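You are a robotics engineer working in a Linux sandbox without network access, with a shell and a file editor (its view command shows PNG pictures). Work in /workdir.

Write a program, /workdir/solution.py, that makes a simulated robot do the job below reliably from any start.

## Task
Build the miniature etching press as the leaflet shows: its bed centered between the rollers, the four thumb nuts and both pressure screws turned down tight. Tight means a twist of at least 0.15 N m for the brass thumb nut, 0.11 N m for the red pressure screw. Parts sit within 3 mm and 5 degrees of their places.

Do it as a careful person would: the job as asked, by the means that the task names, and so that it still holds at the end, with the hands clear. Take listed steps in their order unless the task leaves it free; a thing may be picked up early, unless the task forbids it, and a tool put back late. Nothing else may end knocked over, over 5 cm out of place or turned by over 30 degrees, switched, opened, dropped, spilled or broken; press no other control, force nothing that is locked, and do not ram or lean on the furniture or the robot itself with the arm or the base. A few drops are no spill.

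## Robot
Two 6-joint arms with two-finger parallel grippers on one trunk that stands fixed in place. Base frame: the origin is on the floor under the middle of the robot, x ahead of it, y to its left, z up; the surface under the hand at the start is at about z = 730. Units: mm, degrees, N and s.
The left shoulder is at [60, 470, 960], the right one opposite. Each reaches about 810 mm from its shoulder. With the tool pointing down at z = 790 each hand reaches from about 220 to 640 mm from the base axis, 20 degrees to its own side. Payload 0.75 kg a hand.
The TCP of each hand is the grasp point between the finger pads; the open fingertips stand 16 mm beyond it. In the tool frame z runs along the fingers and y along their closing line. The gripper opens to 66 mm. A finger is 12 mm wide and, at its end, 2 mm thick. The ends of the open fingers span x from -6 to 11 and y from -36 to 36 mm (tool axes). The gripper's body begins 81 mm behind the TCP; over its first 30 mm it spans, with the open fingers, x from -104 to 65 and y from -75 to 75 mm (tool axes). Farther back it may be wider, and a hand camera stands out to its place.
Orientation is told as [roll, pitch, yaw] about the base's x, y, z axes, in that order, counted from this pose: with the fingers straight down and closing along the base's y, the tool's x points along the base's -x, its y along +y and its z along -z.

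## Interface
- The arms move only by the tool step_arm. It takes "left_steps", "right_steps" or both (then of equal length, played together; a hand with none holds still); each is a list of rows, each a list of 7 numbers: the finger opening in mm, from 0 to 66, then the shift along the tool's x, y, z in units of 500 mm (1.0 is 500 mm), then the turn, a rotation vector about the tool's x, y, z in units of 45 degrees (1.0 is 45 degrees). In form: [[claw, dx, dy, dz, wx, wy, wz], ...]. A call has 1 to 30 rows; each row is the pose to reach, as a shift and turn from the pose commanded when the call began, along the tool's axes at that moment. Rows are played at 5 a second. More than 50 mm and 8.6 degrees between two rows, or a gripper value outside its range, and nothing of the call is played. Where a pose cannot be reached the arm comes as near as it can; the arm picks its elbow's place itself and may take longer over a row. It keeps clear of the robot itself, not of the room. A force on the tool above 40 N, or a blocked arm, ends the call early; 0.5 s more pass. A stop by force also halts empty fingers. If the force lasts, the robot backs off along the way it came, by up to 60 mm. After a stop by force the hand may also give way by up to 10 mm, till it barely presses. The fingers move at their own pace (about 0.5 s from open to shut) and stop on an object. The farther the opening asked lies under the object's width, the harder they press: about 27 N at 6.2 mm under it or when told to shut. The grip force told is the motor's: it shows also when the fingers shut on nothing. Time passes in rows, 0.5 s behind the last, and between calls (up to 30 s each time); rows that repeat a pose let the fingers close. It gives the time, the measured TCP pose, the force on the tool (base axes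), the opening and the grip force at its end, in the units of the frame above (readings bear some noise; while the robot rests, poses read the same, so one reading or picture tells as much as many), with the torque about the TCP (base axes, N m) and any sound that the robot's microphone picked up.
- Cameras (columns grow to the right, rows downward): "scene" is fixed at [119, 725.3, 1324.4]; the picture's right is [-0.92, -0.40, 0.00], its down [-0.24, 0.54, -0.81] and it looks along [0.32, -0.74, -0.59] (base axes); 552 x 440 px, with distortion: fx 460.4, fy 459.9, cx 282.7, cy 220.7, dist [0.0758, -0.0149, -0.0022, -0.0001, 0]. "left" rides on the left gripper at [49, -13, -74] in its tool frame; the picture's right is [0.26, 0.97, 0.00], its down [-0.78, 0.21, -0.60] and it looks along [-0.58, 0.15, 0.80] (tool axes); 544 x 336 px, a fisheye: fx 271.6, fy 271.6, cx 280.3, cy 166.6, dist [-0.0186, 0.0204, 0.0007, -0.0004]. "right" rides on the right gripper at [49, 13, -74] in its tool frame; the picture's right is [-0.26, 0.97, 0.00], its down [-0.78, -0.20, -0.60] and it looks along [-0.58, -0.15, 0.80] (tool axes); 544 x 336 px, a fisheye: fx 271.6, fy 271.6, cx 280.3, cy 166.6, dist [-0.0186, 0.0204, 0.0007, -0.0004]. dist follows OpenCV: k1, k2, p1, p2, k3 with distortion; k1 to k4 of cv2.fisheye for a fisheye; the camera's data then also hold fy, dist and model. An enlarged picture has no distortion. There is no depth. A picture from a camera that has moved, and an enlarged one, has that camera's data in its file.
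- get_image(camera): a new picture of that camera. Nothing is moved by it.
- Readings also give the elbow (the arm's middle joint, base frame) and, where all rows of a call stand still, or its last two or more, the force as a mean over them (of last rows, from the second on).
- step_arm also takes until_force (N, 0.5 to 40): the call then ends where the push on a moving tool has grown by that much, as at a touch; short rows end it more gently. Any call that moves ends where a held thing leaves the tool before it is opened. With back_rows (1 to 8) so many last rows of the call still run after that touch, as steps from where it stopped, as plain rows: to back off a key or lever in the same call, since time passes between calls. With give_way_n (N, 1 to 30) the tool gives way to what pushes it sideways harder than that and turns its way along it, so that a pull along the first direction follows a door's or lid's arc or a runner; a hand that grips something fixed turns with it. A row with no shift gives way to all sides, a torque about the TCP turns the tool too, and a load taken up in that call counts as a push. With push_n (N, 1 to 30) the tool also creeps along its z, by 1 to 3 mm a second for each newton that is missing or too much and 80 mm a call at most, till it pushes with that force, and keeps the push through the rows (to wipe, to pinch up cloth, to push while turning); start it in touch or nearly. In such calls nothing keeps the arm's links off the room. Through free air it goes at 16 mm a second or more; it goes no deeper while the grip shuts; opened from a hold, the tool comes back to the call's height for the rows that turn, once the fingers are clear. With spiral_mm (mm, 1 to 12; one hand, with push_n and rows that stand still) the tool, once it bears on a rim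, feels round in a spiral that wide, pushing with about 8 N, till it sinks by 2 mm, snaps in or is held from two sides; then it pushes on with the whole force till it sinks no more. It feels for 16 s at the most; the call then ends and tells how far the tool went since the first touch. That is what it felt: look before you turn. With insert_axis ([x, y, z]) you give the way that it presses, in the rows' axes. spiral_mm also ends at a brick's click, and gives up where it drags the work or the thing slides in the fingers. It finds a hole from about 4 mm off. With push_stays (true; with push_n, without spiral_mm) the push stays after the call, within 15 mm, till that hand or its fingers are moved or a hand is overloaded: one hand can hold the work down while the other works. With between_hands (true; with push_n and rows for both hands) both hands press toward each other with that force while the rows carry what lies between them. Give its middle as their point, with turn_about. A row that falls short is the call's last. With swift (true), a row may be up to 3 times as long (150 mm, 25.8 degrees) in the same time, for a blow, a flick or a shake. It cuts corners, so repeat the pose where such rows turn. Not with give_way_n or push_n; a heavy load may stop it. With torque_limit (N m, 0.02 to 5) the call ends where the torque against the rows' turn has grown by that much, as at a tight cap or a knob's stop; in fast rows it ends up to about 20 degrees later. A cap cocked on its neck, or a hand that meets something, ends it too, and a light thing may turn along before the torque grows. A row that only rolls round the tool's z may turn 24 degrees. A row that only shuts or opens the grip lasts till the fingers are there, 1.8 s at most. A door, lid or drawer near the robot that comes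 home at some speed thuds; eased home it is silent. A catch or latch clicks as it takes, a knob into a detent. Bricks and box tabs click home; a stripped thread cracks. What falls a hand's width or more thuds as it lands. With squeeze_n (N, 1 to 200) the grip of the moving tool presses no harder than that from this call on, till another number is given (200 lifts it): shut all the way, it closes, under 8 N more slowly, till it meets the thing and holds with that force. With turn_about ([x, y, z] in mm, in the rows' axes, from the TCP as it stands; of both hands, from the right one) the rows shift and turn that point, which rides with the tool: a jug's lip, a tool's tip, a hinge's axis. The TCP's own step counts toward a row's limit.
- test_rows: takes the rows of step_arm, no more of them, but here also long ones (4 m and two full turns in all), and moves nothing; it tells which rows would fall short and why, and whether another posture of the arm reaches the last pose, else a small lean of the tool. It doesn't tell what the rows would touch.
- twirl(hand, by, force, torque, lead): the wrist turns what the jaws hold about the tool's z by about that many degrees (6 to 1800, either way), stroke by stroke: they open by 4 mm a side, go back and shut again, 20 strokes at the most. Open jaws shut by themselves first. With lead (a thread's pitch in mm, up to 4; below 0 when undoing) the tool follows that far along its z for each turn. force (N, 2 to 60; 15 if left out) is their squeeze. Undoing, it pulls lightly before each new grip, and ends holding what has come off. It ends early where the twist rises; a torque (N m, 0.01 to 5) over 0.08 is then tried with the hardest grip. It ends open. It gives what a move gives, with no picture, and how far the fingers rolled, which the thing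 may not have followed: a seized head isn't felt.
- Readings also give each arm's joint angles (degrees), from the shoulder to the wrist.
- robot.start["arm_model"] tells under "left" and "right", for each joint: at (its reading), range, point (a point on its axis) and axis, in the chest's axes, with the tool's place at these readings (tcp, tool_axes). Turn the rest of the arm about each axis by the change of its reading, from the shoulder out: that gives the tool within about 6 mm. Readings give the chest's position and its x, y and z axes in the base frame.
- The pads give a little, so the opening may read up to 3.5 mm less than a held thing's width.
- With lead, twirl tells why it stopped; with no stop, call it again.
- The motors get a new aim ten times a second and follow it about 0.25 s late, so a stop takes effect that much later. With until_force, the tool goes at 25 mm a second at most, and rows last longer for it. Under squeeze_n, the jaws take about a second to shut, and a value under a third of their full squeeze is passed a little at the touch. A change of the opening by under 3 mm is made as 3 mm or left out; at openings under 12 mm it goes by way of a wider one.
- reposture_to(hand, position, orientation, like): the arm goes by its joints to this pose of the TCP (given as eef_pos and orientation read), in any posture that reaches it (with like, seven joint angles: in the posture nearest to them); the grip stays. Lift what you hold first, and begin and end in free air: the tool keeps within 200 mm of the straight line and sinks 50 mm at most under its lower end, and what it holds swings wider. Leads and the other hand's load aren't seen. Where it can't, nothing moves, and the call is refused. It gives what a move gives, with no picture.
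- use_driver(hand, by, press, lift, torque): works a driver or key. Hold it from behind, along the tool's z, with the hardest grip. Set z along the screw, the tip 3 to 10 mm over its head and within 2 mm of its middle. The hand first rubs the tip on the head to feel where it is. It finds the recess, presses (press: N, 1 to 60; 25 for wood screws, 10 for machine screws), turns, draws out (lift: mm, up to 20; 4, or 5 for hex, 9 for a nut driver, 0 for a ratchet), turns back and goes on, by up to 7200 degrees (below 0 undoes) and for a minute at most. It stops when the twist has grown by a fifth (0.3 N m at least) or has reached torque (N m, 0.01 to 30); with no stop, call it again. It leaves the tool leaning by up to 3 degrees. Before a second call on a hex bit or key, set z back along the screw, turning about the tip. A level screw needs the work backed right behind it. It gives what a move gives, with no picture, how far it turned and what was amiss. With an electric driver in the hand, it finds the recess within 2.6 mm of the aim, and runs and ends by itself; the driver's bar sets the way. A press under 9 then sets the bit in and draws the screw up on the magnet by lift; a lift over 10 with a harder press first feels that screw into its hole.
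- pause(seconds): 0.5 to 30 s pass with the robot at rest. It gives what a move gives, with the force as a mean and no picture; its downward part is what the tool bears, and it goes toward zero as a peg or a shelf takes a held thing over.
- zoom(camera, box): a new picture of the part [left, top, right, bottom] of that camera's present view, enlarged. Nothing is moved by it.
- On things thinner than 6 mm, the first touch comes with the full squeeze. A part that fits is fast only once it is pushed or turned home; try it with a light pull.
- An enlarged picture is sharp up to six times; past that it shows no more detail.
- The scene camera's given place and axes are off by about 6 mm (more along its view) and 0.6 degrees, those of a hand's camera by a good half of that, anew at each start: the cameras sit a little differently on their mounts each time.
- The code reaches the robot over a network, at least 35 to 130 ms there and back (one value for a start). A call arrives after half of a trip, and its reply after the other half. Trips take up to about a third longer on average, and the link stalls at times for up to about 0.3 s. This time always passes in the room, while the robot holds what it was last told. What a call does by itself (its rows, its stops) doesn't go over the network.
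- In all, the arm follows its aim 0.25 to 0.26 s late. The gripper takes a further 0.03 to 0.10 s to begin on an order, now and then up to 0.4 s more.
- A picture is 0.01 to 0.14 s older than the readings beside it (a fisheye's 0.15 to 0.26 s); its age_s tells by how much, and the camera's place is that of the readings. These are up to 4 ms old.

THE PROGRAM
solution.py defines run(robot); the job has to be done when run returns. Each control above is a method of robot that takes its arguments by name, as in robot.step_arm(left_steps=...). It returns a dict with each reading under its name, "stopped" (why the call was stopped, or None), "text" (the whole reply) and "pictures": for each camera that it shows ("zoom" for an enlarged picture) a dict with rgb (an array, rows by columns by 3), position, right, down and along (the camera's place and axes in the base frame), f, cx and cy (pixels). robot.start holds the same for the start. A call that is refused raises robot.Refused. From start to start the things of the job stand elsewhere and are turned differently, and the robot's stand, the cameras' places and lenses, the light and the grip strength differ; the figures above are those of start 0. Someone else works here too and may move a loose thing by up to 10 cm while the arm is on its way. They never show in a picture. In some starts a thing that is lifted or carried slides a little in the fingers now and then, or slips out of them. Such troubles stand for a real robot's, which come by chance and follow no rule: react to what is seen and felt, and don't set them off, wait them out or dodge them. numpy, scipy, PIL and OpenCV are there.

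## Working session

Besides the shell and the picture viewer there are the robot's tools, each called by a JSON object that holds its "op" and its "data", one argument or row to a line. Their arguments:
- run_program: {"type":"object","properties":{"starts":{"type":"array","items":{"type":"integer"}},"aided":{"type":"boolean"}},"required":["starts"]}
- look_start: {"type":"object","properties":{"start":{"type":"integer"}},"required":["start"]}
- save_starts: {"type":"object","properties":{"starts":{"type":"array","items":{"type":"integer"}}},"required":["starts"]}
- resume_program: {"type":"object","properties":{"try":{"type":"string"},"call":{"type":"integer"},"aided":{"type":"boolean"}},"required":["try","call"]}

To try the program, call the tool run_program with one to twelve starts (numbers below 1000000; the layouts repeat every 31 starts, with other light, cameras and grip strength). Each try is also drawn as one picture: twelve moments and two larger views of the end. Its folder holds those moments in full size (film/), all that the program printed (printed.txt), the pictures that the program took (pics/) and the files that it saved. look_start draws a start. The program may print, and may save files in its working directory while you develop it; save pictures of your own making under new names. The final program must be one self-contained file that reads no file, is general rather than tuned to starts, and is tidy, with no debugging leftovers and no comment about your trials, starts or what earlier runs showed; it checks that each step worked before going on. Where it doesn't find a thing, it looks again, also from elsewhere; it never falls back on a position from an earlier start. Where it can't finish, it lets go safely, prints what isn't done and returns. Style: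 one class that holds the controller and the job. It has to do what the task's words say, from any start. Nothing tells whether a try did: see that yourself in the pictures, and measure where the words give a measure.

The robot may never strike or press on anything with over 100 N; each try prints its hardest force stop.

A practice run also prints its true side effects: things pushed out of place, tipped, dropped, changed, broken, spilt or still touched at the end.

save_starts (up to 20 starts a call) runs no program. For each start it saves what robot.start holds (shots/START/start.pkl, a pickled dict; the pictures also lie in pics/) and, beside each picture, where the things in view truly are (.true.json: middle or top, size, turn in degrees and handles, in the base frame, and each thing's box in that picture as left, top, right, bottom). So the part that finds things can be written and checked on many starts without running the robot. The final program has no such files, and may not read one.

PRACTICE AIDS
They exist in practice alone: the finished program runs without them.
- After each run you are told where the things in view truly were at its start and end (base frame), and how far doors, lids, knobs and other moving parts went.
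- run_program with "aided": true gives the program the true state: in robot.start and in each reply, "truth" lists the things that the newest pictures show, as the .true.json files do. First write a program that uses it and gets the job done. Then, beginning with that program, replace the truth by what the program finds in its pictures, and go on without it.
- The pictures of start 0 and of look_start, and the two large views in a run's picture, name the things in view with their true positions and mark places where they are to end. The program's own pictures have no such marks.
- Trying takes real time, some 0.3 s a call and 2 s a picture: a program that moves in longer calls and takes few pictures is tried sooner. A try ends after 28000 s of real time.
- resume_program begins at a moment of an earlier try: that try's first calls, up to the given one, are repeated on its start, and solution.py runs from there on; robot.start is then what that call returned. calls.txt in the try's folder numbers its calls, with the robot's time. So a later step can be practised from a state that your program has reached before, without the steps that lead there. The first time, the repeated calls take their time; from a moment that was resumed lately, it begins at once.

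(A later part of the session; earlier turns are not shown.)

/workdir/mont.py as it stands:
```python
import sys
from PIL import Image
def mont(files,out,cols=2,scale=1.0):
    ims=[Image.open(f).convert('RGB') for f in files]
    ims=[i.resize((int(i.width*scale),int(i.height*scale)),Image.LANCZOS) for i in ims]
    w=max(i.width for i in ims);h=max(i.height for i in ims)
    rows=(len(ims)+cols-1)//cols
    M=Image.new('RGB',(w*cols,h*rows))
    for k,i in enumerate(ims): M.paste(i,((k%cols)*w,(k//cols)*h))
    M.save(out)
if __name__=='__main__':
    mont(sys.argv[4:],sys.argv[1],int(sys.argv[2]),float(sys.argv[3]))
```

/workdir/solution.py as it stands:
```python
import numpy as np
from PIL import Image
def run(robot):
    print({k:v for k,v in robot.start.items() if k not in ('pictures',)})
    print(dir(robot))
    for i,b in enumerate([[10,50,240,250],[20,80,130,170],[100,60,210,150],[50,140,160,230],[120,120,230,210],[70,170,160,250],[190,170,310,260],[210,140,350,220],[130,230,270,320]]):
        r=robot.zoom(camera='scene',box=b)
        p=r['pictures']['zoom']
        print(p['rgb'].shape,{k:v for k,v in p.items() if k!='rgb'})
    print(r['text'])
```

View /workdir/pics/a.png

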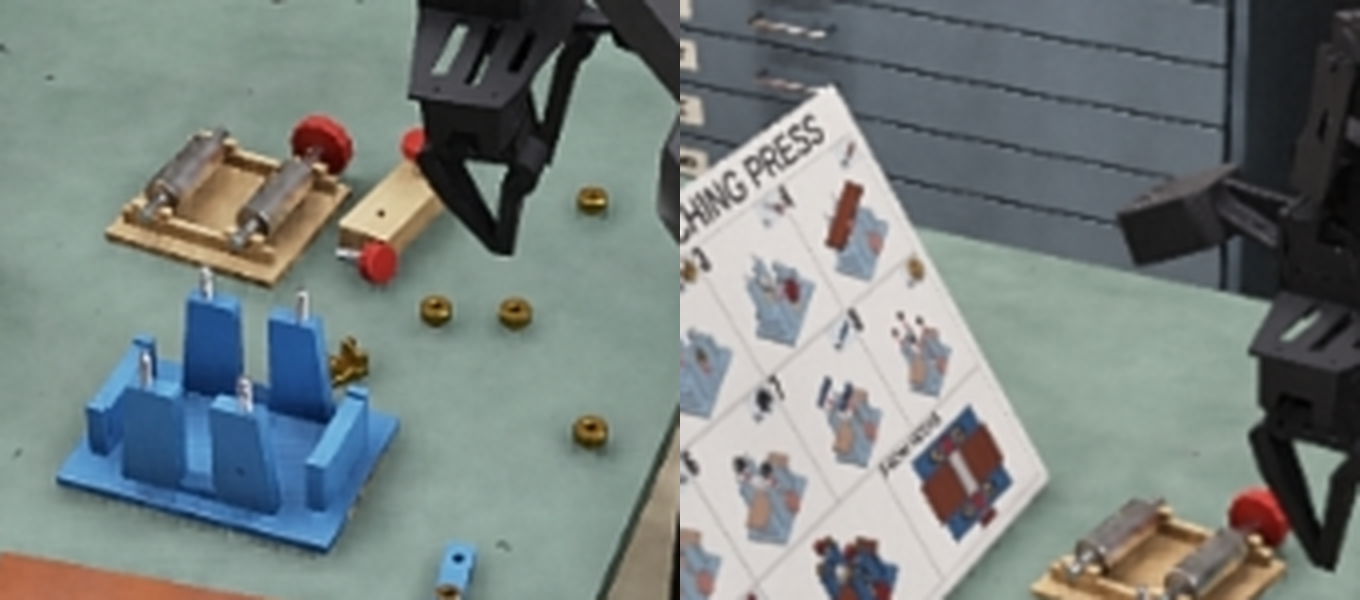

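```bash
mkdir -p /workdir/dev && cd /workdir
cat > dev/base.py <<'E'
import numpy as np, pickle, time
from scipy.spatial.transform import Rotation as Rot
R0=np.diag([-1.,1,-1])
def rpy(a): return Rot.from_euler('xyz',a,degrees=True).as_matrix()@R0
class B:
    def __init__(s,robot):
        s.r=robot; s.last=robot.start; s.log=[]; s.open={'left':66,'right':66}; s.n=0
        s.cmd={h:s.pose(h) for h in ('left','right')}
        for h in s.cmd: s.cmd[h]=(s.cmd[h][0],rpy([0,0,0]))
        s.rec('start',{},robot.start)
    def rec(s,name,kw,r):
        d={k:v for k,v in r.items() if k not in('pictures',)}
        d['pics']={c:{k:v for k,v in p.items() if k!='rgb'} for c,p in (r.get('pictures') or {}).items()}
        s.log.append((s.n,name,kw,d,{h:s.cmd[h] for h in s.cmd}))
    def call(s,name,**kw):
        t=time.time()
        r=getattr(s.r,name)(**kw); s.n+=1
        if 'left_eef_pos' in r: s.last=r
        s.rec(name,kw,r); s.log[-1][3]['real']=time.time()-t
        return r
    def pose(s,h): return np.array(s.last[h+'_eef_pos']),rpy(s.last[h+'_orientation'])
    def go(s,h,p,R,op=None,step=25,hold=1,**kw):
        if op is not None: s.open[h]=op
        while True:
            p0,Rc=s.cmd[h]
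            d=Rc.T@(np.array(p,float)-p0); w=Rot.from_matrix(Rc.T@R).as_rotvec(degrees=True)
            n=int(max(1,np.ceil(np.linalg.norm(d)/step),np.ceil(np.linalg.norm(w)/7)))
            m=min(n,30-hold)
            rows=[[s.open[h],*(d*k/n/500),*(w*k/n/45)] for k in range(1,m+1)]
            rows+=[rows[-1]]*hold
            s.cmd[h]=(p0+Rc@d*m/n,Rc@Rot.from_rotvec(w*m/n,degrees=True).as_matrix())
            r=s.call('step_arm',**{h+'_steps':[[float(x) for x in q] for q in rows]},**kw)
            if r['stopped']: print('STOP',r['stopped'])
            if m==n or r['stopped']: return r
    def show(s,h,tag=''):
        L=s.last; p,R=s.pose(h)
        print(s.n,tag,'t',L['t'],'cmd',s.cmd[h][0].round(1),'err',(p-s.cmd[h][0]).round(1),Rot.from_matrix(R@s.cmd[h][1].T).as_rotvec(degrees=True).round(1),'F',L[h+'_ft_force'],'M',L[h+'_moment'],'w',L[h+'_gripper_width'],L[h+'_gripper_force'],'q',L[h+'_joint angles'])
    def save(s): pickle.dump(s.log,open('log.pkl','wb'))
E
cat > dev/e1.py <<'E'
def run(robot):
    b=B(robot)
    b.go('right',[300,-380,1000],rpy([0,0,0]));b.show('right')
    r=b.go('left',[400,30,960],rpy([0,0,0]));b.show('left'); print(r['text'],r.keys(),list(r['pictures']))
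    h='left'
    for p,o in [([440,30,920],[0,0,0]),([515,30,880],[0,0,0]),([515,30,880],[0,0,-45]),([515,30,880],[0,0,-90]),([515,30,880],[0,0,45]),([515,30,880],[0,0,90]),([515,72,860],[0,0,0])]:
        b.go(h,p,rpy(o));b.show(h)
        r=b.call('get_image',camera=h)
        r=b.call('zoom',camera=h,box=[150,0,422,168])
    print(r['text'])
    for op in (66,45,30,20,10,0):
        b.go(h,[515,72,880],rpy([0,0,0]),op=op,hold=3);b.show(h)
        r=b.call('zoom',camera=h,box=[130,70,430,255])
    b.go(h,[515,72,880],rpy([0,0,0]),op=66)
    for ax in range(3):
        p=b.cmd[h][0].copy()
        for d in [1]*8+[-1]*12+[1]*4:
            p[ax]+=d
            b.go(h,p,rpy([0,0,0]));b.show(h,'small')
    b.save()
E
cat dev/base.py dev/e1.py > solution.py
```

```text
(no output)
```

{"op": "run_program", "data": {
  "starts": [0]
}}

```text
start 0: the program ran to its end; ended at 103 s after 108 calls; force stops 0; side effects: none; picture: runs/004_start0/film.png
truly, at the start (base frame, mm): handwheel roller middle [567.0, -182.0, 755.0], turned -78.0 degrees; miniature press bed middle [525.0, 153.0, 734.0], turned -96.0 degrees; plain steel roller middle [631.0, -158.0, 755.0], turned -78.0 degrees; brass lower bearing middle [387.0, -50.0, 739.0], turned -52.0 degrees; black upper bearing middle [461.0, 235.0, 741.0], turned 49.0 degrees; press bridge middle [509.0, 373.0, 736.0], turned 41.0 degrees; brass lower bearing middle [623.0, 229.0, 739.0], turned 142.0 degrees; black upper bearing middle [547.0, 237.0, 741.0], turned -111.0 degrees; press bridge middle [367.0, 377.0, 736.0], turned -75.0 degrees; brass thumb nut middle [458.0, -87.0, 737.0], turned -87.0 degrees; brass thumb nut middle [347.0, -114.0, 737.0], turned -63.0 degrees; red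 pressure screw middle [482.0, -220.0, 758.0], turned -107.0 degrees; brass thumb nut middle [387.0, -219.0, 737.0], turned -67.0 degrees; brass thumb nut middle [333.0, -214.0, 737.0], turned -107.0 degrees; red pressure screw middle [467.0, -270.0, 758.0], turned -107.0 degrees; screw block middle [475.0, -245.0, 741.0], turned -107.0 degrees
truly, at the end (base frame, mm): handwheel roller middle [567.0, -182.0, 755.0], turned -78.0 degrees; miniature press bed middle [525.0, 153.0, 734.0], turned -96.0 degrees; plain steel roller middle [631.0, -158.0, 755.0], turned -78.0 degrees; brass lower bearing middle [387.0, -50.0, 739.0], turned -52.0 degrees; black upper bearing middle [461.0, 235.0, 741.0], turned 49.0 degrees; press bridge middle [509.0, 373.0, 736.0], turned 41.0 degrees; brass lower bearing middle [623.0, 229.0, 739.0], turned 142.0 degrees; black upper bearing middle [547.0, 237.0, 741.0], turned -111.0 degrees; press bridge middle [367.0, 377.0, 736.0], turned -75.0 degrees; brass thumb nut middle [458.0, -87.0, 737.0], turned -87.0 degrees; brass thumb nut middle [347.0, -114.0, 737.0], turned -63.0 degrees; red pressure screw middle [482.0, -220.0, 758.0], turned -107.0 degrees; brass thumb nut middle [387.0, -219.0, 737.0], turned -67.0 degrees; brass thumb nut middle [333.0, -214.0, 737.0], turned -107.0 degrees; red pressure screw middle [467.0, -270.0, 758.0], turned -107.0 degrees; miniature press frame middle [515.0, 30.0, 782.0], turned -90.0 degrees
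0.07, -0.01, 0.05] w 65.5 0.0 q [46.1, 45.9, 0.0, 46.4, 0.1, 90.4, 46.0]
95 small t 90.5 cmd [515.  72. 885.] err [-75.4   2.9  29.5] [ 1.7  1.7 -0. ] F [1.2, -1.2, -1.3] M [0.06, 0.08, 0.05] w 65.5 0.0 q [46.1, 45.9, 0.0, 46.5, 0.1, 90.2, 46.0]
96 small t 91.5 cmd [515.  72. 884.] err [-75.1   2.5  30.5] [ 1.6  1.7 -0. ] F [1.1, -2.0, -0.3] M [0.04, 0.09, 0.0] w 65.5 0.0 q [46.1, 45.9, 0.0, 46.5, 0.1, 90.0, 46.0]
97 small t 92.5 cmd [515.  72. 883.] err [-74.3   1.3  31.3] [ 1.3  1.3 -0. ] F [8.0, -8.6, 1.3] M [0.04, 0.1, 0.06] w 65.5 0.1 q [46.1, 45.8, 0.0, 46.5, 0.1, 89.5, 46.0]
98 small t 93.4 cmd [515.  72. 882.] err [-74.3   1.3  32.3] [ 1.3  1.3 -0. ] F [8.7, -9.4, 3.3] M [0.05, 0.1, 0.0] w 65.5 0.0 q [46.1, 45.8, 0.0, 46.5, 0.1, 89.5, 46.0]
99 small t 94.4 cmd [515.  72. 881.] err [-74.2   1.3  33.3] [ 1.3  1.3 -0. ] F [5.3, -5.0, 1.5] M [-0.01, 0.09, 0.05] w 65.5 0.0 q [46.1, 45.8, 0.0, 46.5, 0.1, 89.5, 46.0]
100 small t 95.3 cmd [515.  72. 880.] err [-74.2   1.7  31.7] [ 1.3  1.3 -0. ] F [7.7, -8.8, 1.2] M [0.0, 0.06, 0.03] w 65.5 0.0 q [46.1, 45.8, 0.0, 47.0, 0.1, 89.0, 46.0]
101 small t 96.3 cmd [515.  72. 879.] err [-74.1   1.6  32.7] [ 1.3  1.3 -0. ] F [5.6, -6.2, 0.9] M [0.03, 0.1, 0.03] w 65.5 0.1 q [46.1, 45.8, 0.0, 47.0, 0.1, 89.0, 46.0]
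102 small t 97.3 cmd [515.  72. 878.] err [-73.7   1.3  33.7] [ 1.2  1.2 -0. ] F [6.1, -7.0, 2.1] M [0.02, 0.11, 0.04] w 65.5 0.1 q [46.1, 45.8, 0.0, 47.0, 0.1, 88.9, 46.1]
103 small t 98.2 cmd [515.  72. 877.] err [-73.7   1.   34.4] [ 1.1  1.2 -0. ] F [7.8, -6.8, 2.8] M [0.03, 0.09, 0.04] w 65.5 0.0 q [46.1, 45.8, 0.0, 47.1, 0.1, 88.7, 46.0]
104 small t 99.2 cmd [515.  72. 876.] err [-74.1   1.6  32.7] [ 1.2  1.3 -0. ] F [8.1, -8.6, 2.3] M [0.05, 0.12, 0.01] w 65.5 0.1 q [46.1, 45.8, 0.0, 47.7, 0.1, 88.3, 46.1]
105 small t 100.2 cmd [515.  72. 877.] err [-74.5   1.9  31.7] [ 1.3  1.4 -0. ] F [0.9, -2.3, -0.4] M [-0.1, -0.04, 0.0] w 65.5 0.1 q [46.1, 45.8, 0.0, 47.7, 0.1, 88.5, 46.1]
106 small t 101.1 cmd [515.  72. 878.] err [-74.6   2.1  30.7] [ 1.4  1.4 -0. ] F [2.9, -3.3, -1.0] M [-0.11, -0.01, 0.06] w 65.5 0.1 q [46.1, 45.8, 0.0, 47.7, 0.1, 88.5, 46.1]
107 small t 102.1 cmd [515.  72. 879.] err [-75.5   2.7  29.6] [ 1.6  1.7 -0. ] F [-4.9, 3.9, -2.5] M [-0.1, -0.02, 0.03] w 65.5 0.2 q [46.1, 45.8, 0.0, 47.6, 0.1, 88.9, 46.0]
108 small t 103.0 cmd [515.  72. 880.] err [-75.8   3.   28.6] [ 1.7  1.7 -0. ] F [-3.3, 4.4, -2.8] M [-0.08, -0.03, 0.03] w 65.5 0.0 q [46.1, 45.8, 0.0, 47.6, 0.1, 89.0, 46.0]
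```

```bash
cd /workdir; head -60 runs/004_start0/printed.txt | cut -c1-260; ls runs/004_start0 runs/004_start0/pics | head -30
```

```text
1  t 2.8 cmd [ 300. -380. 1000.] err [1.8 1.7 4.4] [-0.5  0.9  0.3] F [5.4, 3.8, 0.9] M [0.0, -0.07, -0.12] w 66.0 0.0 q [20.9, -17.1, 0.0, 118.7, -0.1, 79.5, 20.6]
2  t 4.9 cmd [400.  30. 960.] err [-3.4  2.6 -2. ] [ 1.2  1.  -0.1] F [-12.1, 15.1, -3.3] M [0.02, -0.06, 0.07] w 66.0 0.1 q [52.4, 46.8, 0.0, 36.4, 0.1, 98.3, 52.3]
t: 4.9
left_eef_pos: [396.6, 32.6, 958.0]
left_orientation: [1.2, 1.0, -0.1]
left_ft_force: [-12.1, 15.1, -3.3]
left_moment: [0.02, -0.06, 0.07]
left_gripper_width: 66.0
left_gripper_force: 0.1
left_joint angles: [52.4, 46.8, 0.0, 36.4, 0.1, 98.3, 52.3]
left_elbow: [217.9, 264.0, 1121.9]
right_eef_pos: [301.7, -378.3, 1004.4]
right_orientation: [-0.5, 0.9, 0.3]
right_ft_force: [6.2, 2.5, 1.9]
right_moment: [0.04, -0.06, -0.13]
right_gripper_width: 66.0
right_gripper_force: 0.1
right_joint angles: [20.9, -17.1, 0.0, 118.7, -0.1, 79.5, 20.6]
right_elbow: [30.9, -481.0, 1263.9]
left joints allow a turn about the tool's z of: [220.0, -120.0]
chest position: [0.1, 0.1, 959.8]
chest axes: [[1.0, 0.0, 0.0], [0.0, 1.0, 0.0], [0.0, 0.0, 1.0]] dict_keys(['stopped', 'text', 't', 'left_eef_pos', 'left_orientation', 'left_ft_force', 'left_moment', 'left_gripper_width', 'left_gripper_force', 'left_joint angles', 'left_elbow', 'right_eef_pos
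3  t 6.3 cmd [440.  30. 920.] err [-2.5 -0.1  2.4] [ 0.4  0.5 -0. ] F [-0.1, -1.2, 2.8] M [0.1, 0.07, 0.12] w 66.0 0.0 q [49.4, 58.8, 0.0, 20.2, 0.1, 101.7, 49.3]
6  t 7.2 cmd [515.  30. 880.] err [-76.5   0.8  35.9] [ 1.   1.  -0.1] F [-7.1, 6.6, -0.4] M [-0.02, -0.1, 0.11] w 66.0 0.0 q [49.2, 61.2, 0.0, 16.6, 0.1, 103.7, 49.0]
9  t 9.5 cmd [515.  30. 880.] err [-76.7   2.3  31.8] [ 1.8  1.4 -0.2] F [-2.8, 2.1, 0.9] M [0.06, -0.02, 0.13] w 66.0 0.0 q [49.2, 63.4, 0.0, 13.2, -0.1, 105.8, 3.9]
12  t 11.8 cmd [515.  30. 880.] err [-74.7   1.9  25.1] [ 1.6  1.3 -0.1] F [6.6, -8.0, -2.1] M [0.1, 0.04, 0.06] w 66.0 0.1 q [49.1, 61.9, 0.0, 17.3, -0.1, 102.9, -41.1]
15  t 16.6 cmd [515.  30. 880.] err [-75.9   1.4  23.1] [ 1.6  1.5 -0.8] F [8.4, -12.0, -0.6] M [0.01, 0.12, -0.11] w 66.0 0.1 q [49.1, 61.3, 0.0, 18.9, 0.1, 102.0, 93.3]
18  t 18.9 cmd [515.  30. 880.] err [-74.6   1.8  22.1] [ 1.7  1.6 -0.8] F [7.8, -9.2, -2.0] M [0.12, 0.07, -0.07] w 66.0 0.0 q [49.0, 62.5, 0.0, 16.8, 0.1, 103.0, 138.2]
21  t 22.4 cmd [515.  72. 860.] err [-76.3   1.3  25.9] [ 1.6  1.7 -0. ] F [11.2, -12.7, -0.1] M [0.14, 0.01, 0.1] w 66.0 0.0 q [46.3, 46.6, 0.0, 50.6, 0.1, 85.2, 46.2]
1.55 times; it has an f, cx and cy of its own
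24  t 23.9 cmd [515.  72. 880.] err [-78.1   3.4  20.3] [ 2.2  2.3 -0. ] F [-1.7, 0.6, -4.8] M [0.0, -0.12, 0.1] w 66.0 0.0 q [46.3, 46.2, 0.0, 48.6, 0.1, 88.4, 46.2]
26  t 25.5 cmd [515.  72. 880.] err [-77.9   3.2  21.6] [ 2.1  2.2 -0. ] F [0.8, -1.6, -2.3] M [0.0, -0.03, 0.08] w 45.1 0.1 q [46.3, 46.2, 0.0, 48.3, 0.1, 88.5, 46.2]
28  t 27.1 cmd [515.  72. 880.] err [-77.6   2.9  21.7] [ 2.   2.1 -0. ] F [4.8, -4.9, -3.7] M [0.07, 0.01, 0.08] w 29.9 0.0 q [46.3, 46.2, 0.0, 48.3, 0.1, 88.4, 46.2]
30  t 28.8 cmd [515.  72. 880.] err [-78.3   3.7  22. ] [ 2.3  2.3 -0. ] F [-2.7, 1.4, -4.5] M [-0.11, 0.01, 0.07] w 20.0 0.0 q [46.3, 46.2, 0.0, 48.3, 0.1, 88.8, 46.2]
32  t 30.4 cmd [515.  72. 880.] err [-78.    2.9  22.7] [ 2.1  2.2 -0. ] F [2.8, -3.3, -2.4] M [0.12, 0.06, 0.07] w 9.9 0.0 q [46.3, 46.2, 0.0, 48.1, 0.1, 88.8, 46.2]
34  t 32.0 cmd [515.  72. 880.] err [-77.    2.3  22.5] [ 1.9  2.  -0. ] F [5.9, -7.7, -2.4] M [0.07, 0.03, 0.11] w 0.0 21.5 q [46.3, 46.2, 0.0, 48.1, 0.1, 88.5, 46.2]
37 small t 34.4 cmd [516.  72. 880.] err [-77.8   2.2  25.5] [ 1.9  2.  -0. ] F [-5.1, 4.5, -3.5] M [-0.08, -0.02, 0.06] w 65.5 0.0 q [46.3, 46.2, 0.0, 47.5, 0.1, 89.1, 46.2]
38 small t 35.3 cmd [517.  72. 880.] err [-78.2   1.8  27.4] [ 1.8  1.9 -0. ] F [-6.3, 5.6, -2.6] M [-0.07, -0.03, 0.08] w 65.5 0.1 q [46.3, 46.2, 0.0, 47.1, 0.1, 89.3, 46.1]
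39 small t 36.3 cmd [518.  72. 880.] err [-77.5   2.3  28.5] [ 1.7  1.8 -0. ] F [-6.6, 6.9, -2.9] M [-0.1, 0.0, 0.07] w 65.5 0.0 q [46.1, 46.2, 0.0, 46.9, 0.1, 89.4, 46.0]
40 small t 37.3 cmd [519.  72. 880.] err [-77.9   1.4  32. ] [ 1.5  1.5 -0. ] F [-9.6, 8.5, -3.1] M [-0.1, -0.01, 0.09] w 65.5 0.1 q [46.1, 46.3, 0.0, 46.2, 0.1, 89.7, 46.0]
41 small t 38.2 cmd [520.  72. 880.] err [-78.    1.1  33.8] [ 1.3  1.4 -0. ] F [-9.4, 8.6, -2.7] M [-0.07, 0.03, 0.06] w 65.5 0.1 q [46.1, 46.3, 0.0, 45.8, 0.1, 89.9, 45.9]
42 small t 39.2 cmd [521.  72. 880.] err [-77.7   0.9  35.2] [ 1.2  1.3 -0.1] F [-13.4, 12.6, -1.6] M [-0.07, 0.01, 0.1] w 65.5 0.0 q [46.0, 46.4, 0.0, 45.3, 0.1, 90.1, 45.9]
43 small t 40.4 cmd [522.  72. 880.] err [-78.    1.2  35.3] [ 1.2  1.3 -0. ] F [-12.7, 12.5, -2.7] M [-0.08, -0.03, 0.08] w 65.5 0.0 q [45.9, 46.4, 0.0, 45.2, 0.1, 90.1, 45.8]
44 small t 41.3 cmd [523.  72. 880.] err [-77.5   1.3  35.6] [ 1.2  1.3 -0. ] F [-12.1, 12.1, -2.5] M [-0.11, -0.03, 0.09] w 65.5 0.1 q [45.8, 46.9, 0.0, 44.3, 0.1, 90.6, 45.7]
45 small t 42.3 cmd [522.  72. 880.] err [-76.1   0.9  35.5] [ 1.1  1.2 -0. ] F [0.4, -0.5, 0.6] M [0.04, 0.13, 0.07] w 65.5 0.0 q [45.8, 46.9, 0.0, 44.4, 0.1, 90.4, 45.7]
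46 small t 43.2 cmd [521.  72. 880.] err [-74.9   0.7  33.9] [ 1.1  1.1 -0. ] F [7.2, -7.4, 2.9] M [0.05, 0.1, 0.05] w 65.5 0.2 q [45.8, 46.8, 0.0, 44.7, 0.1, 90.0, 45.7]
47 small t 44.2 cmd [520.  72. 880.] err [-73.9   0.7  33.9] [ 1.1  1.1 -0. ] F [5.4, -6.6, 1.6] M [-0.01, 0.02, 0.04] w 65.5 0.1 q [45.8, 46.8, 0.0, 44.7, 0.1, 90.0, 45.7]
48 small t 45.2 cmd [519.  72. 880.] err [-73.3   1.1  33.6] [ 1.2  1.2 -0. ] F [8.5, -7.9, 1.8] M [0.07, 0.1, 0.06] w 65.5 0.1 q [45.8, 46.8, 0.0, 44.8, 0.1, 90.0, 45.7]
49 small t 46.2 cmd [518.  72. 880.] err [-73.3   2.1  29.9] [ 1.4  1.5 -0. ] F [9.6, -9.9, 1.2] M [0.03, 0.1, -0.01] w 65.5 0.0 q [45.8, 46.8, 0.0, 45.5, 0.1, 89.7, 45.7]
50 small t 47.1 cmd [517.  72. 880.] err [-72.9   2.6  28.1] [ 1.6  1.6 -0. ] F [11.1, -12.3, 0.8] M [0.04, 0.1, -0.07] w 65.5 0.0 q [45.8, 46.8, 0.0, 45.9, 0.1, 89.5, 45.7]
51 small t 48.1 cmd [516.  72. 880.] err [-72.8   3.6  25.6] [ 1.8  1.8 -0. ] F [14.2, -12.5, 1.0] M [0.02, 0.11, -0.04] w 65.5 0.1 q [45.8, 46.8, 0.0, 46.5, 0.1, 89.3, 45.7]
52 small t 49.1 cmd [515.  72. 880.] err [-72.3   4.1  24.6] [ 1.8  1.8 -0. ] F [12.4, -13.5, 0.4] M [0.0, 0.11, -0.07] w 65.5 0.1 q [45.8, 46.6, 0.0, 47.0, 0.1, 89.0, 45.7]
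53 small t 50.0 cmd [514.  72. 880.] err [-72.3   4.2  25.1] [ 1.8  1.8 -0. ] F [10.9, -9.7, -0.9] M [-0.07, 0.04, -0.06] w 65.5 0.0 q [45.8, 46.3, 0.0, 47.4, 0.1, 88.9, 45.8]
54 small t 51.0 cmd [513.  72. 880.] err [-71.7   3.7  24.8] [ 1.8  1.8 -0. ] F [12.8, -13.5, 0.7] M [0.04, 0.11, -0.09] w 65.5 0.0 q [45.9, 46.3, 0.0, 47.4, 0.1, 88.8, 45.9]
55 small t 51.9 cmd [512.  72. 880.] err [-72.5   3.8  25.4] [ 1.8  1.8 -0. ] F [13.3, -12.8, -1.1] M [0.02, 0.12, -0.08] w 65.5 0.0 q [46.0, 45.9, 0.0, 48.1, 0.1, 88.6, 46.0]
56 small t 52.9 cmd [511.  72. 880.] err [-71.5   3.8  25.4] [ 1.8  1.8 -0. ] F [13.4, -12.9, 0.6] M [0.01, 0.12, -0.09] w 65.5 0.2 q [46.0, 45.9, 0.0, 48.1, 0.1, 88.6, 46.0]
57 small t 53.9 cmd [512.  72. 880.] err [-72.5   3.8  25.4] [ 1.8  1.8 -0. ] F [13.2, -13.4, 1.1] M [0.02, 0.1, -0.09] w 65.5 0.0 q [46.0, 45.9, 0.0, 48.1, 0.1, 88.6, 46.0]
58 small t 54.8 cmd [513.  72. 880.] err [-73.5   3.8  25.5] [ 1.8  1.8 -0. ] F [5.4, -6.3, -1.9] M [-0.07, -0.01, -0.04] w 65.5 0.0 q [46.0, 45.9, 0.0, 48.1, 0.1, 88.6, 46.0]
59 small t 55.8 cmd [514.  72. 880.] err [-75.1   4.4  25.6] [ 2.  2. -0.] F [-3.4, 4.6, -3.1] M [-0.11, -0.01, -0.04] w 65.5 0.1 q [46.0, 45.9, 0.0, 48.1, 0.1, 88.8, 46.0]
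60 small t 56.8 cmd [515.  72. 880.] err [-75.7   4.   27.1] [ 1.9  1.9 -0. ] F [-0.9, 1.5, -1.6] M [-0.03, 0.02, -0.01] w 65.5 0.0 q [46.1, 45.9, 0.0, 47.8, 0.1, 89.0, 46.0]
runs/004_start0:
calls.txt
film
film.png
log.pkl
pics
printed.txt
solution.py

runs/004_start0/pics:
000_left.json
000_left.png
000_right.json
000_right.png
000_scene.json
000_scene.png
005_left.json
005_left.png
006_zoom.json
006_zoom.png
008_left.json
008_left.png
009_zoom.json
009_zoom.png
011_left.json
011_left.png
012_zoom.json
012_zoom.png
015_left.json
015_left.png
```

```bash
cd /workdir; P=runs/004_start0/pics; ls $P/*.png | tr '\n' ' '; python3 mont.py pics/a.png 3 1 $P/005_left.png $P/011_left.png $P/020_left.png $P/023_left.png $P/024_zoom.png  $P/026_zoom.png $P/030_zoom.png $P/032_zoom.png $P/036_zoom.png; sed -n 60,84p runs/004_start0/printed.txt | cut -d' ' -f1,5-
```

```text
runs/004_start0/pics/000_left.png runs/004_start0/pics/000_right.png runs/004_start0/pics/000_scene.png runs/004_start0/pics/005_left.png runs/004_start0/pics/006_zoom.png runs/004_start0/pics/008_left.png runs/004_start0/pics/009_zoom.png runs/004_start0/pics/011_left.png runs/004_start0/pics/012_zoom.png runs/004_start0/pics/015_left.png runs/004_start0/pics/016_zoom.png runs/004_start0/pics/018_left.png runs/004_start0/pics/019_zoom.png runs/004_start0/pics/022_left.png runs/004_start0/pics/023_zoom.png runs/004_start0/pics/025_left.png runs/004_start0/pics/026_zoom.png runs/004_start0/pics/028_zoom.png runs/004_start0/pics/031_zoom.png runs/004_start0/pics/033_zoom.png runs/004_start0/pics/035_zoom.png runs/004_start0/pics/038_zoom.png runs/004_start0/pics/040_zoom.png 60 cmd [515.  72. 880.] err [-75.7   4.   27.1] [ 1.9  1.9 -0. ] F [-0.9, 1.5, -1.6] M [-0.03, 0.02, -0.01] w 65.5 0.0 q [46.1, 45.9, 0.0,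 47.8, 0.1, 89.0, 46.0]
61 cmd [515.  73. 880.] err [-75.7   3.   27.1] [ 1.9  1.9 -0. ] F [-0.8, 1.7, -2.3] M [-0.02, 0.06, 0.03] w 65.5 0.0 q [46.1, 45.9, 0.0, 47.8, 0.1, 89.0, 46.0]
62 cmd [515.  74. 880.] err [-75.3   1.6  27. ] [ 1.7  1.8 -0. ] F [9.0, -10.9, 1.1] M [0.04, 0.08, 0.06] w 65.5 0.1 q [46.1, 45.9, 0.0, 47.8, 0.1, 88.8, 46.0]
63 cmd [515.  75. 880.] err [-75.3   0.6  27. ] [ 1.7  1.8 -0. ] F [9.7, -11.0, 0.0] M [0.02, 0.09, 0.04] w 65.5 0.1 q [46.1, 45.9, 0.0, 47.8, 0.1, 88.8, 46.0]
64 cmd [515.  76. 880.] err [-75.9   0.   25.9] [ 1.8  1.8 -0. ] F [11.9, -13.9, 0.7] M [0.0, 0.08, 0.08] w 65.5 0.1 q [46.1, 45.7, 0.0, 48.4, 0.1, 88.5, 46.0]
65 cmd [515.  77. 880.] err [-75.9  -0.5  25.8] [ 1.8  1.8 -0. ] F [11.9, -12.9, 0.6] M [0.05, 0.08, 0.07] w 65.5 0.0 q [46.0, 45.6, 0.0, 48.6, 0.1, 88.3, 45.9]
66 cmd [515.  78. 880.] err [-76.2  -0.6  25.5] [ 1.8  1.8 -0. ] F [12.6, -13.8, 0.4] M [0.03, 0.11, 0.1] w 65.5 0.1 q [46.0, 45.4, 0.0, 49.0, 0.1, 88.1, 45.9]
67 cmd [515.  79. 880.] err [-76.2  -0.6  24.8] [ 1.8  1.8 -0. ] F [12.9, -14.1, 1.5] M [0.04, 0.08, 0.1] w 65.5 0.0 q [45.9, 45.2, 0.0, 49.6, 0.1, 87.8, 45.8]
68 cmd [515.  80. 880.] err [-75.4  -0.1  25.3] [ 1.8  1.8 -0. ] F [12.1, -13.2, 0.5] M [0.03, 0.11, 0.09] w 65.5 0.0 q [45.8, 45.0, 0.0, 49.9, 0.1, 87.7, 45.7]
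69 cmd [515.  79. 880.] err [-75.5   0.9  25.3] [ 1.8  1.8 -0. ] F [11.6, -13.5, 0.9] M [0.06, 0.11, 0.08] w 65.5 0.0 q [45.8, 45.0, 0.0, 49.9, 0.1, 87.7, 45.7]
70 cmd [515.  78. 880.] err [-75.8   2.3  25.4] [ 1.9  1.9 -0. ] F [2.9, -2.4, -2.2] M [-0.09, -0.04, 0.03] w 65.5 0.1 q [45.8, 45.0, 0.0, 49.8, 0.1, 87.9, 45.7]
71 cmd [515.  77. 880.] err [-75.8   3.3  25.4] [ 1.9  1.9 -0. ] F [1.1, -1.5, -1.6] M [-0.03, 0.01, 0.06] w 65.5 0.0 q [45.8, 45.0, 0.0, 49.8, 0.1, 87.9, 45.7]
72 cmd [515.  76. 880.] err [-76.    4.5  25.4] [ 1.9  2.  -0. ] F [-3.2, 2.9, -2.8] M [-0.1, -0.04, -0.03] w 65.5 0.1 q [45.8, 45.0, 0.0, 49.8, 0.1, 88.0, 45.7]
73 cmd [515.  75. 880.] err [-75.2   4.4  28.4] [ 1.7  1.8 -0. ] F [-6.2, 7.0, -3.4] M [-0.11, 0.0, 0.0] w 65.5 0.1 q [45.8, 45.0, 0.0, 49.1, 0.1, 88.4, 45.7]
74 cmd [515.  74. 880.] err [-74.8   5.1  29.8] [ 1.6  1.7 -0. ] F [-7.1, 6.9, -2.6] M [-0.11, -0.01, -0.05] w 65.5 0.1 q [45.8, 45.0, 0.0, 48.9, 0.1, 88.5, 45.7]
75 cmd [515.  73. 880.] err [-73.8   4.9  33.7] [ 1.4  1.5 -0. ] F [-9.9, 10.5, -3.2] M [-0.11, -0.02, -0.06] w 65.5 0.1 q [45.8, 45.1, 0.0, 48.1, 0.1, 88.9, 45.7]
76 cmd [515.  72. 880.] err [-73.8   5.4  34.3] [ 1.3  1.4 -0. ] F [-11.2, 11.1, -2.6] M [-0.12, -0.01, -0.09] w 65.5 0.0 q [45.8, 45.1, 0.0, 47.9, 0.1, 89.0, 45.7]
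77 cmd [515.  71. 880.] err [-73.3   5.4  36.2] [ 1.2  1.3 -0. ] F [-11.4, 13.2, -3.0] M [-0.12, -0.03, -0.08] w 65.5 0.0 q [45.8, 45.2, 0.0, 47.4, 0.1, 89.2, 45.8]
78 cmd [515.  70. 880.] err [-73.9   5.2  36.1] [ 1.2  1.3 -0. ] F [-10.6, 12.1, -2.7] M [-0.13, -0.03, -0.09] w 65.5 0.0 q [46.0, 45.3, 0.0, 47.2, 0.1, 89.3, 45.9]
79 cmd [515.  69. 880.] err [-73.6   5.6  36.3] [ 1.2  1.2 -0. ] F [-10.9, 11.9, -2.8] M [-0.1, -0.02, -0.09] w 65.5 0.1 q [46.0, 45.5, 0.0, 46.8, 0.1, 89.5, 45.9]
80 cmd [515.  68. 880.] err [-73.5   5.   35.8] [ 1.2  1.2 -0. ] F [-11.8, 12.3, -2.8] M [-0.09, -0.06, -0.09] w 65.5 0.1 q [46.1, 45.9, 0.0, 46.1, 0.1, 89.7, 46.0]
81 cmd [515.  69. 880.] err [-73.7   4.   35.8] [ 1.2  1.2 -0. ] F [-5.6, 5.3, 0.1] M [-0.01, 0.11, -0.07] w 65.5 0.0 q [46.1, 45.9, 0.0, 46.1, 0.1, 89.7, 46.0]
82 cmd [515.  70. 880.] err [-73.2   2.5  35.8] [ 1.   1.1 -0. ] F [4.5, -3.5, 1.3] M [0.05, 0.11, -0.04] w 65.5 0.1 q [46.1, 45.9, 0.0, 46.2, 0.1, 89.5, 46.0]
83 cmd [515.  71. 880.] err [-73.1   1.3  36. ] [ 1.   1.1 -0. ] F [5.7, -5.5, 2.0] M [0.03, 0.1, -0.03] w 65.5 0.1 q [46.1, 45.8, 0.0, 46.2, 0.1, 89.4, 46.0]
84 cmd [515.  72. 880.] err [-73.6   0.6  34.1] [ 1.1  1.2 -0. ] F [7.1, -7.9, 2.8] M [0.07, 0.13, 0.01] w 65.5 0.0 q [46.1, 45.8, 0.0, 46.6, 0.1, 89.3, 46.0]Traceback (most recent call last):
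  File "/workdir/mont.py", line 12, in <module>
    mont(sys.argv[4:],sys.argv[1],int(sys.argv[2]),float(sys.argv[3]))
    ~~~~^^^^^^^^^^^^^^^^^^^^^^^^^^^^^^^^^^^^^^^^^^^^^^^^^^^^^^^^^^^^^^
  File "/workdir/mont.py", line 4, in mont
    ims=[Image.open(f).convert('RGB') for f in files]
         ~~~~~~~~~~^^^
    fp = builtins.open(filename, "rb")
FileNotFoundError: [Errno 2] No such file or directory: 'runs/004_start0/pics/020_left.png'
```

```bash
cd /workdir; P=runs/004_start0/pics; python3 mont.py pics/a.png 3 1 $P/005_left.png $P/011_left.png $P/022_left.png $P/025_left.png $P/026_zoom.png  $P/028_zoom.png $P/033_zoom.png $P/035_zoom.png $P/040_zoom.png; cat $P/040_zoom.json; cat $P/025_left.json
```

```text
{"position": [391.6, 58.7, 977.5], "right": [-0.2541, 0.9663, 0.0402], "down": [0.7968, 0.1856, 0.5752], "along": [0.5483, 0.1782, -0.8171], "f": 417.0, "cx": 272.5, "cy": 280.0, "age_s": 0.173}{"position": [392.0, 57.8, 960.5], "right": [-0.2548, 0.9664, 0.0337], "down": [0.7936, 0.1891, 0.5782], "along": [0.5524, 0.174, -0.8152], "f": 271.6, "cx": 280.3, "cy": 166.6, "fy": 271.6, "dist": [-0.0186, 0.0204, 0.0007, -0.0004], "model": "fisheye", "age_s": 0.193}
```

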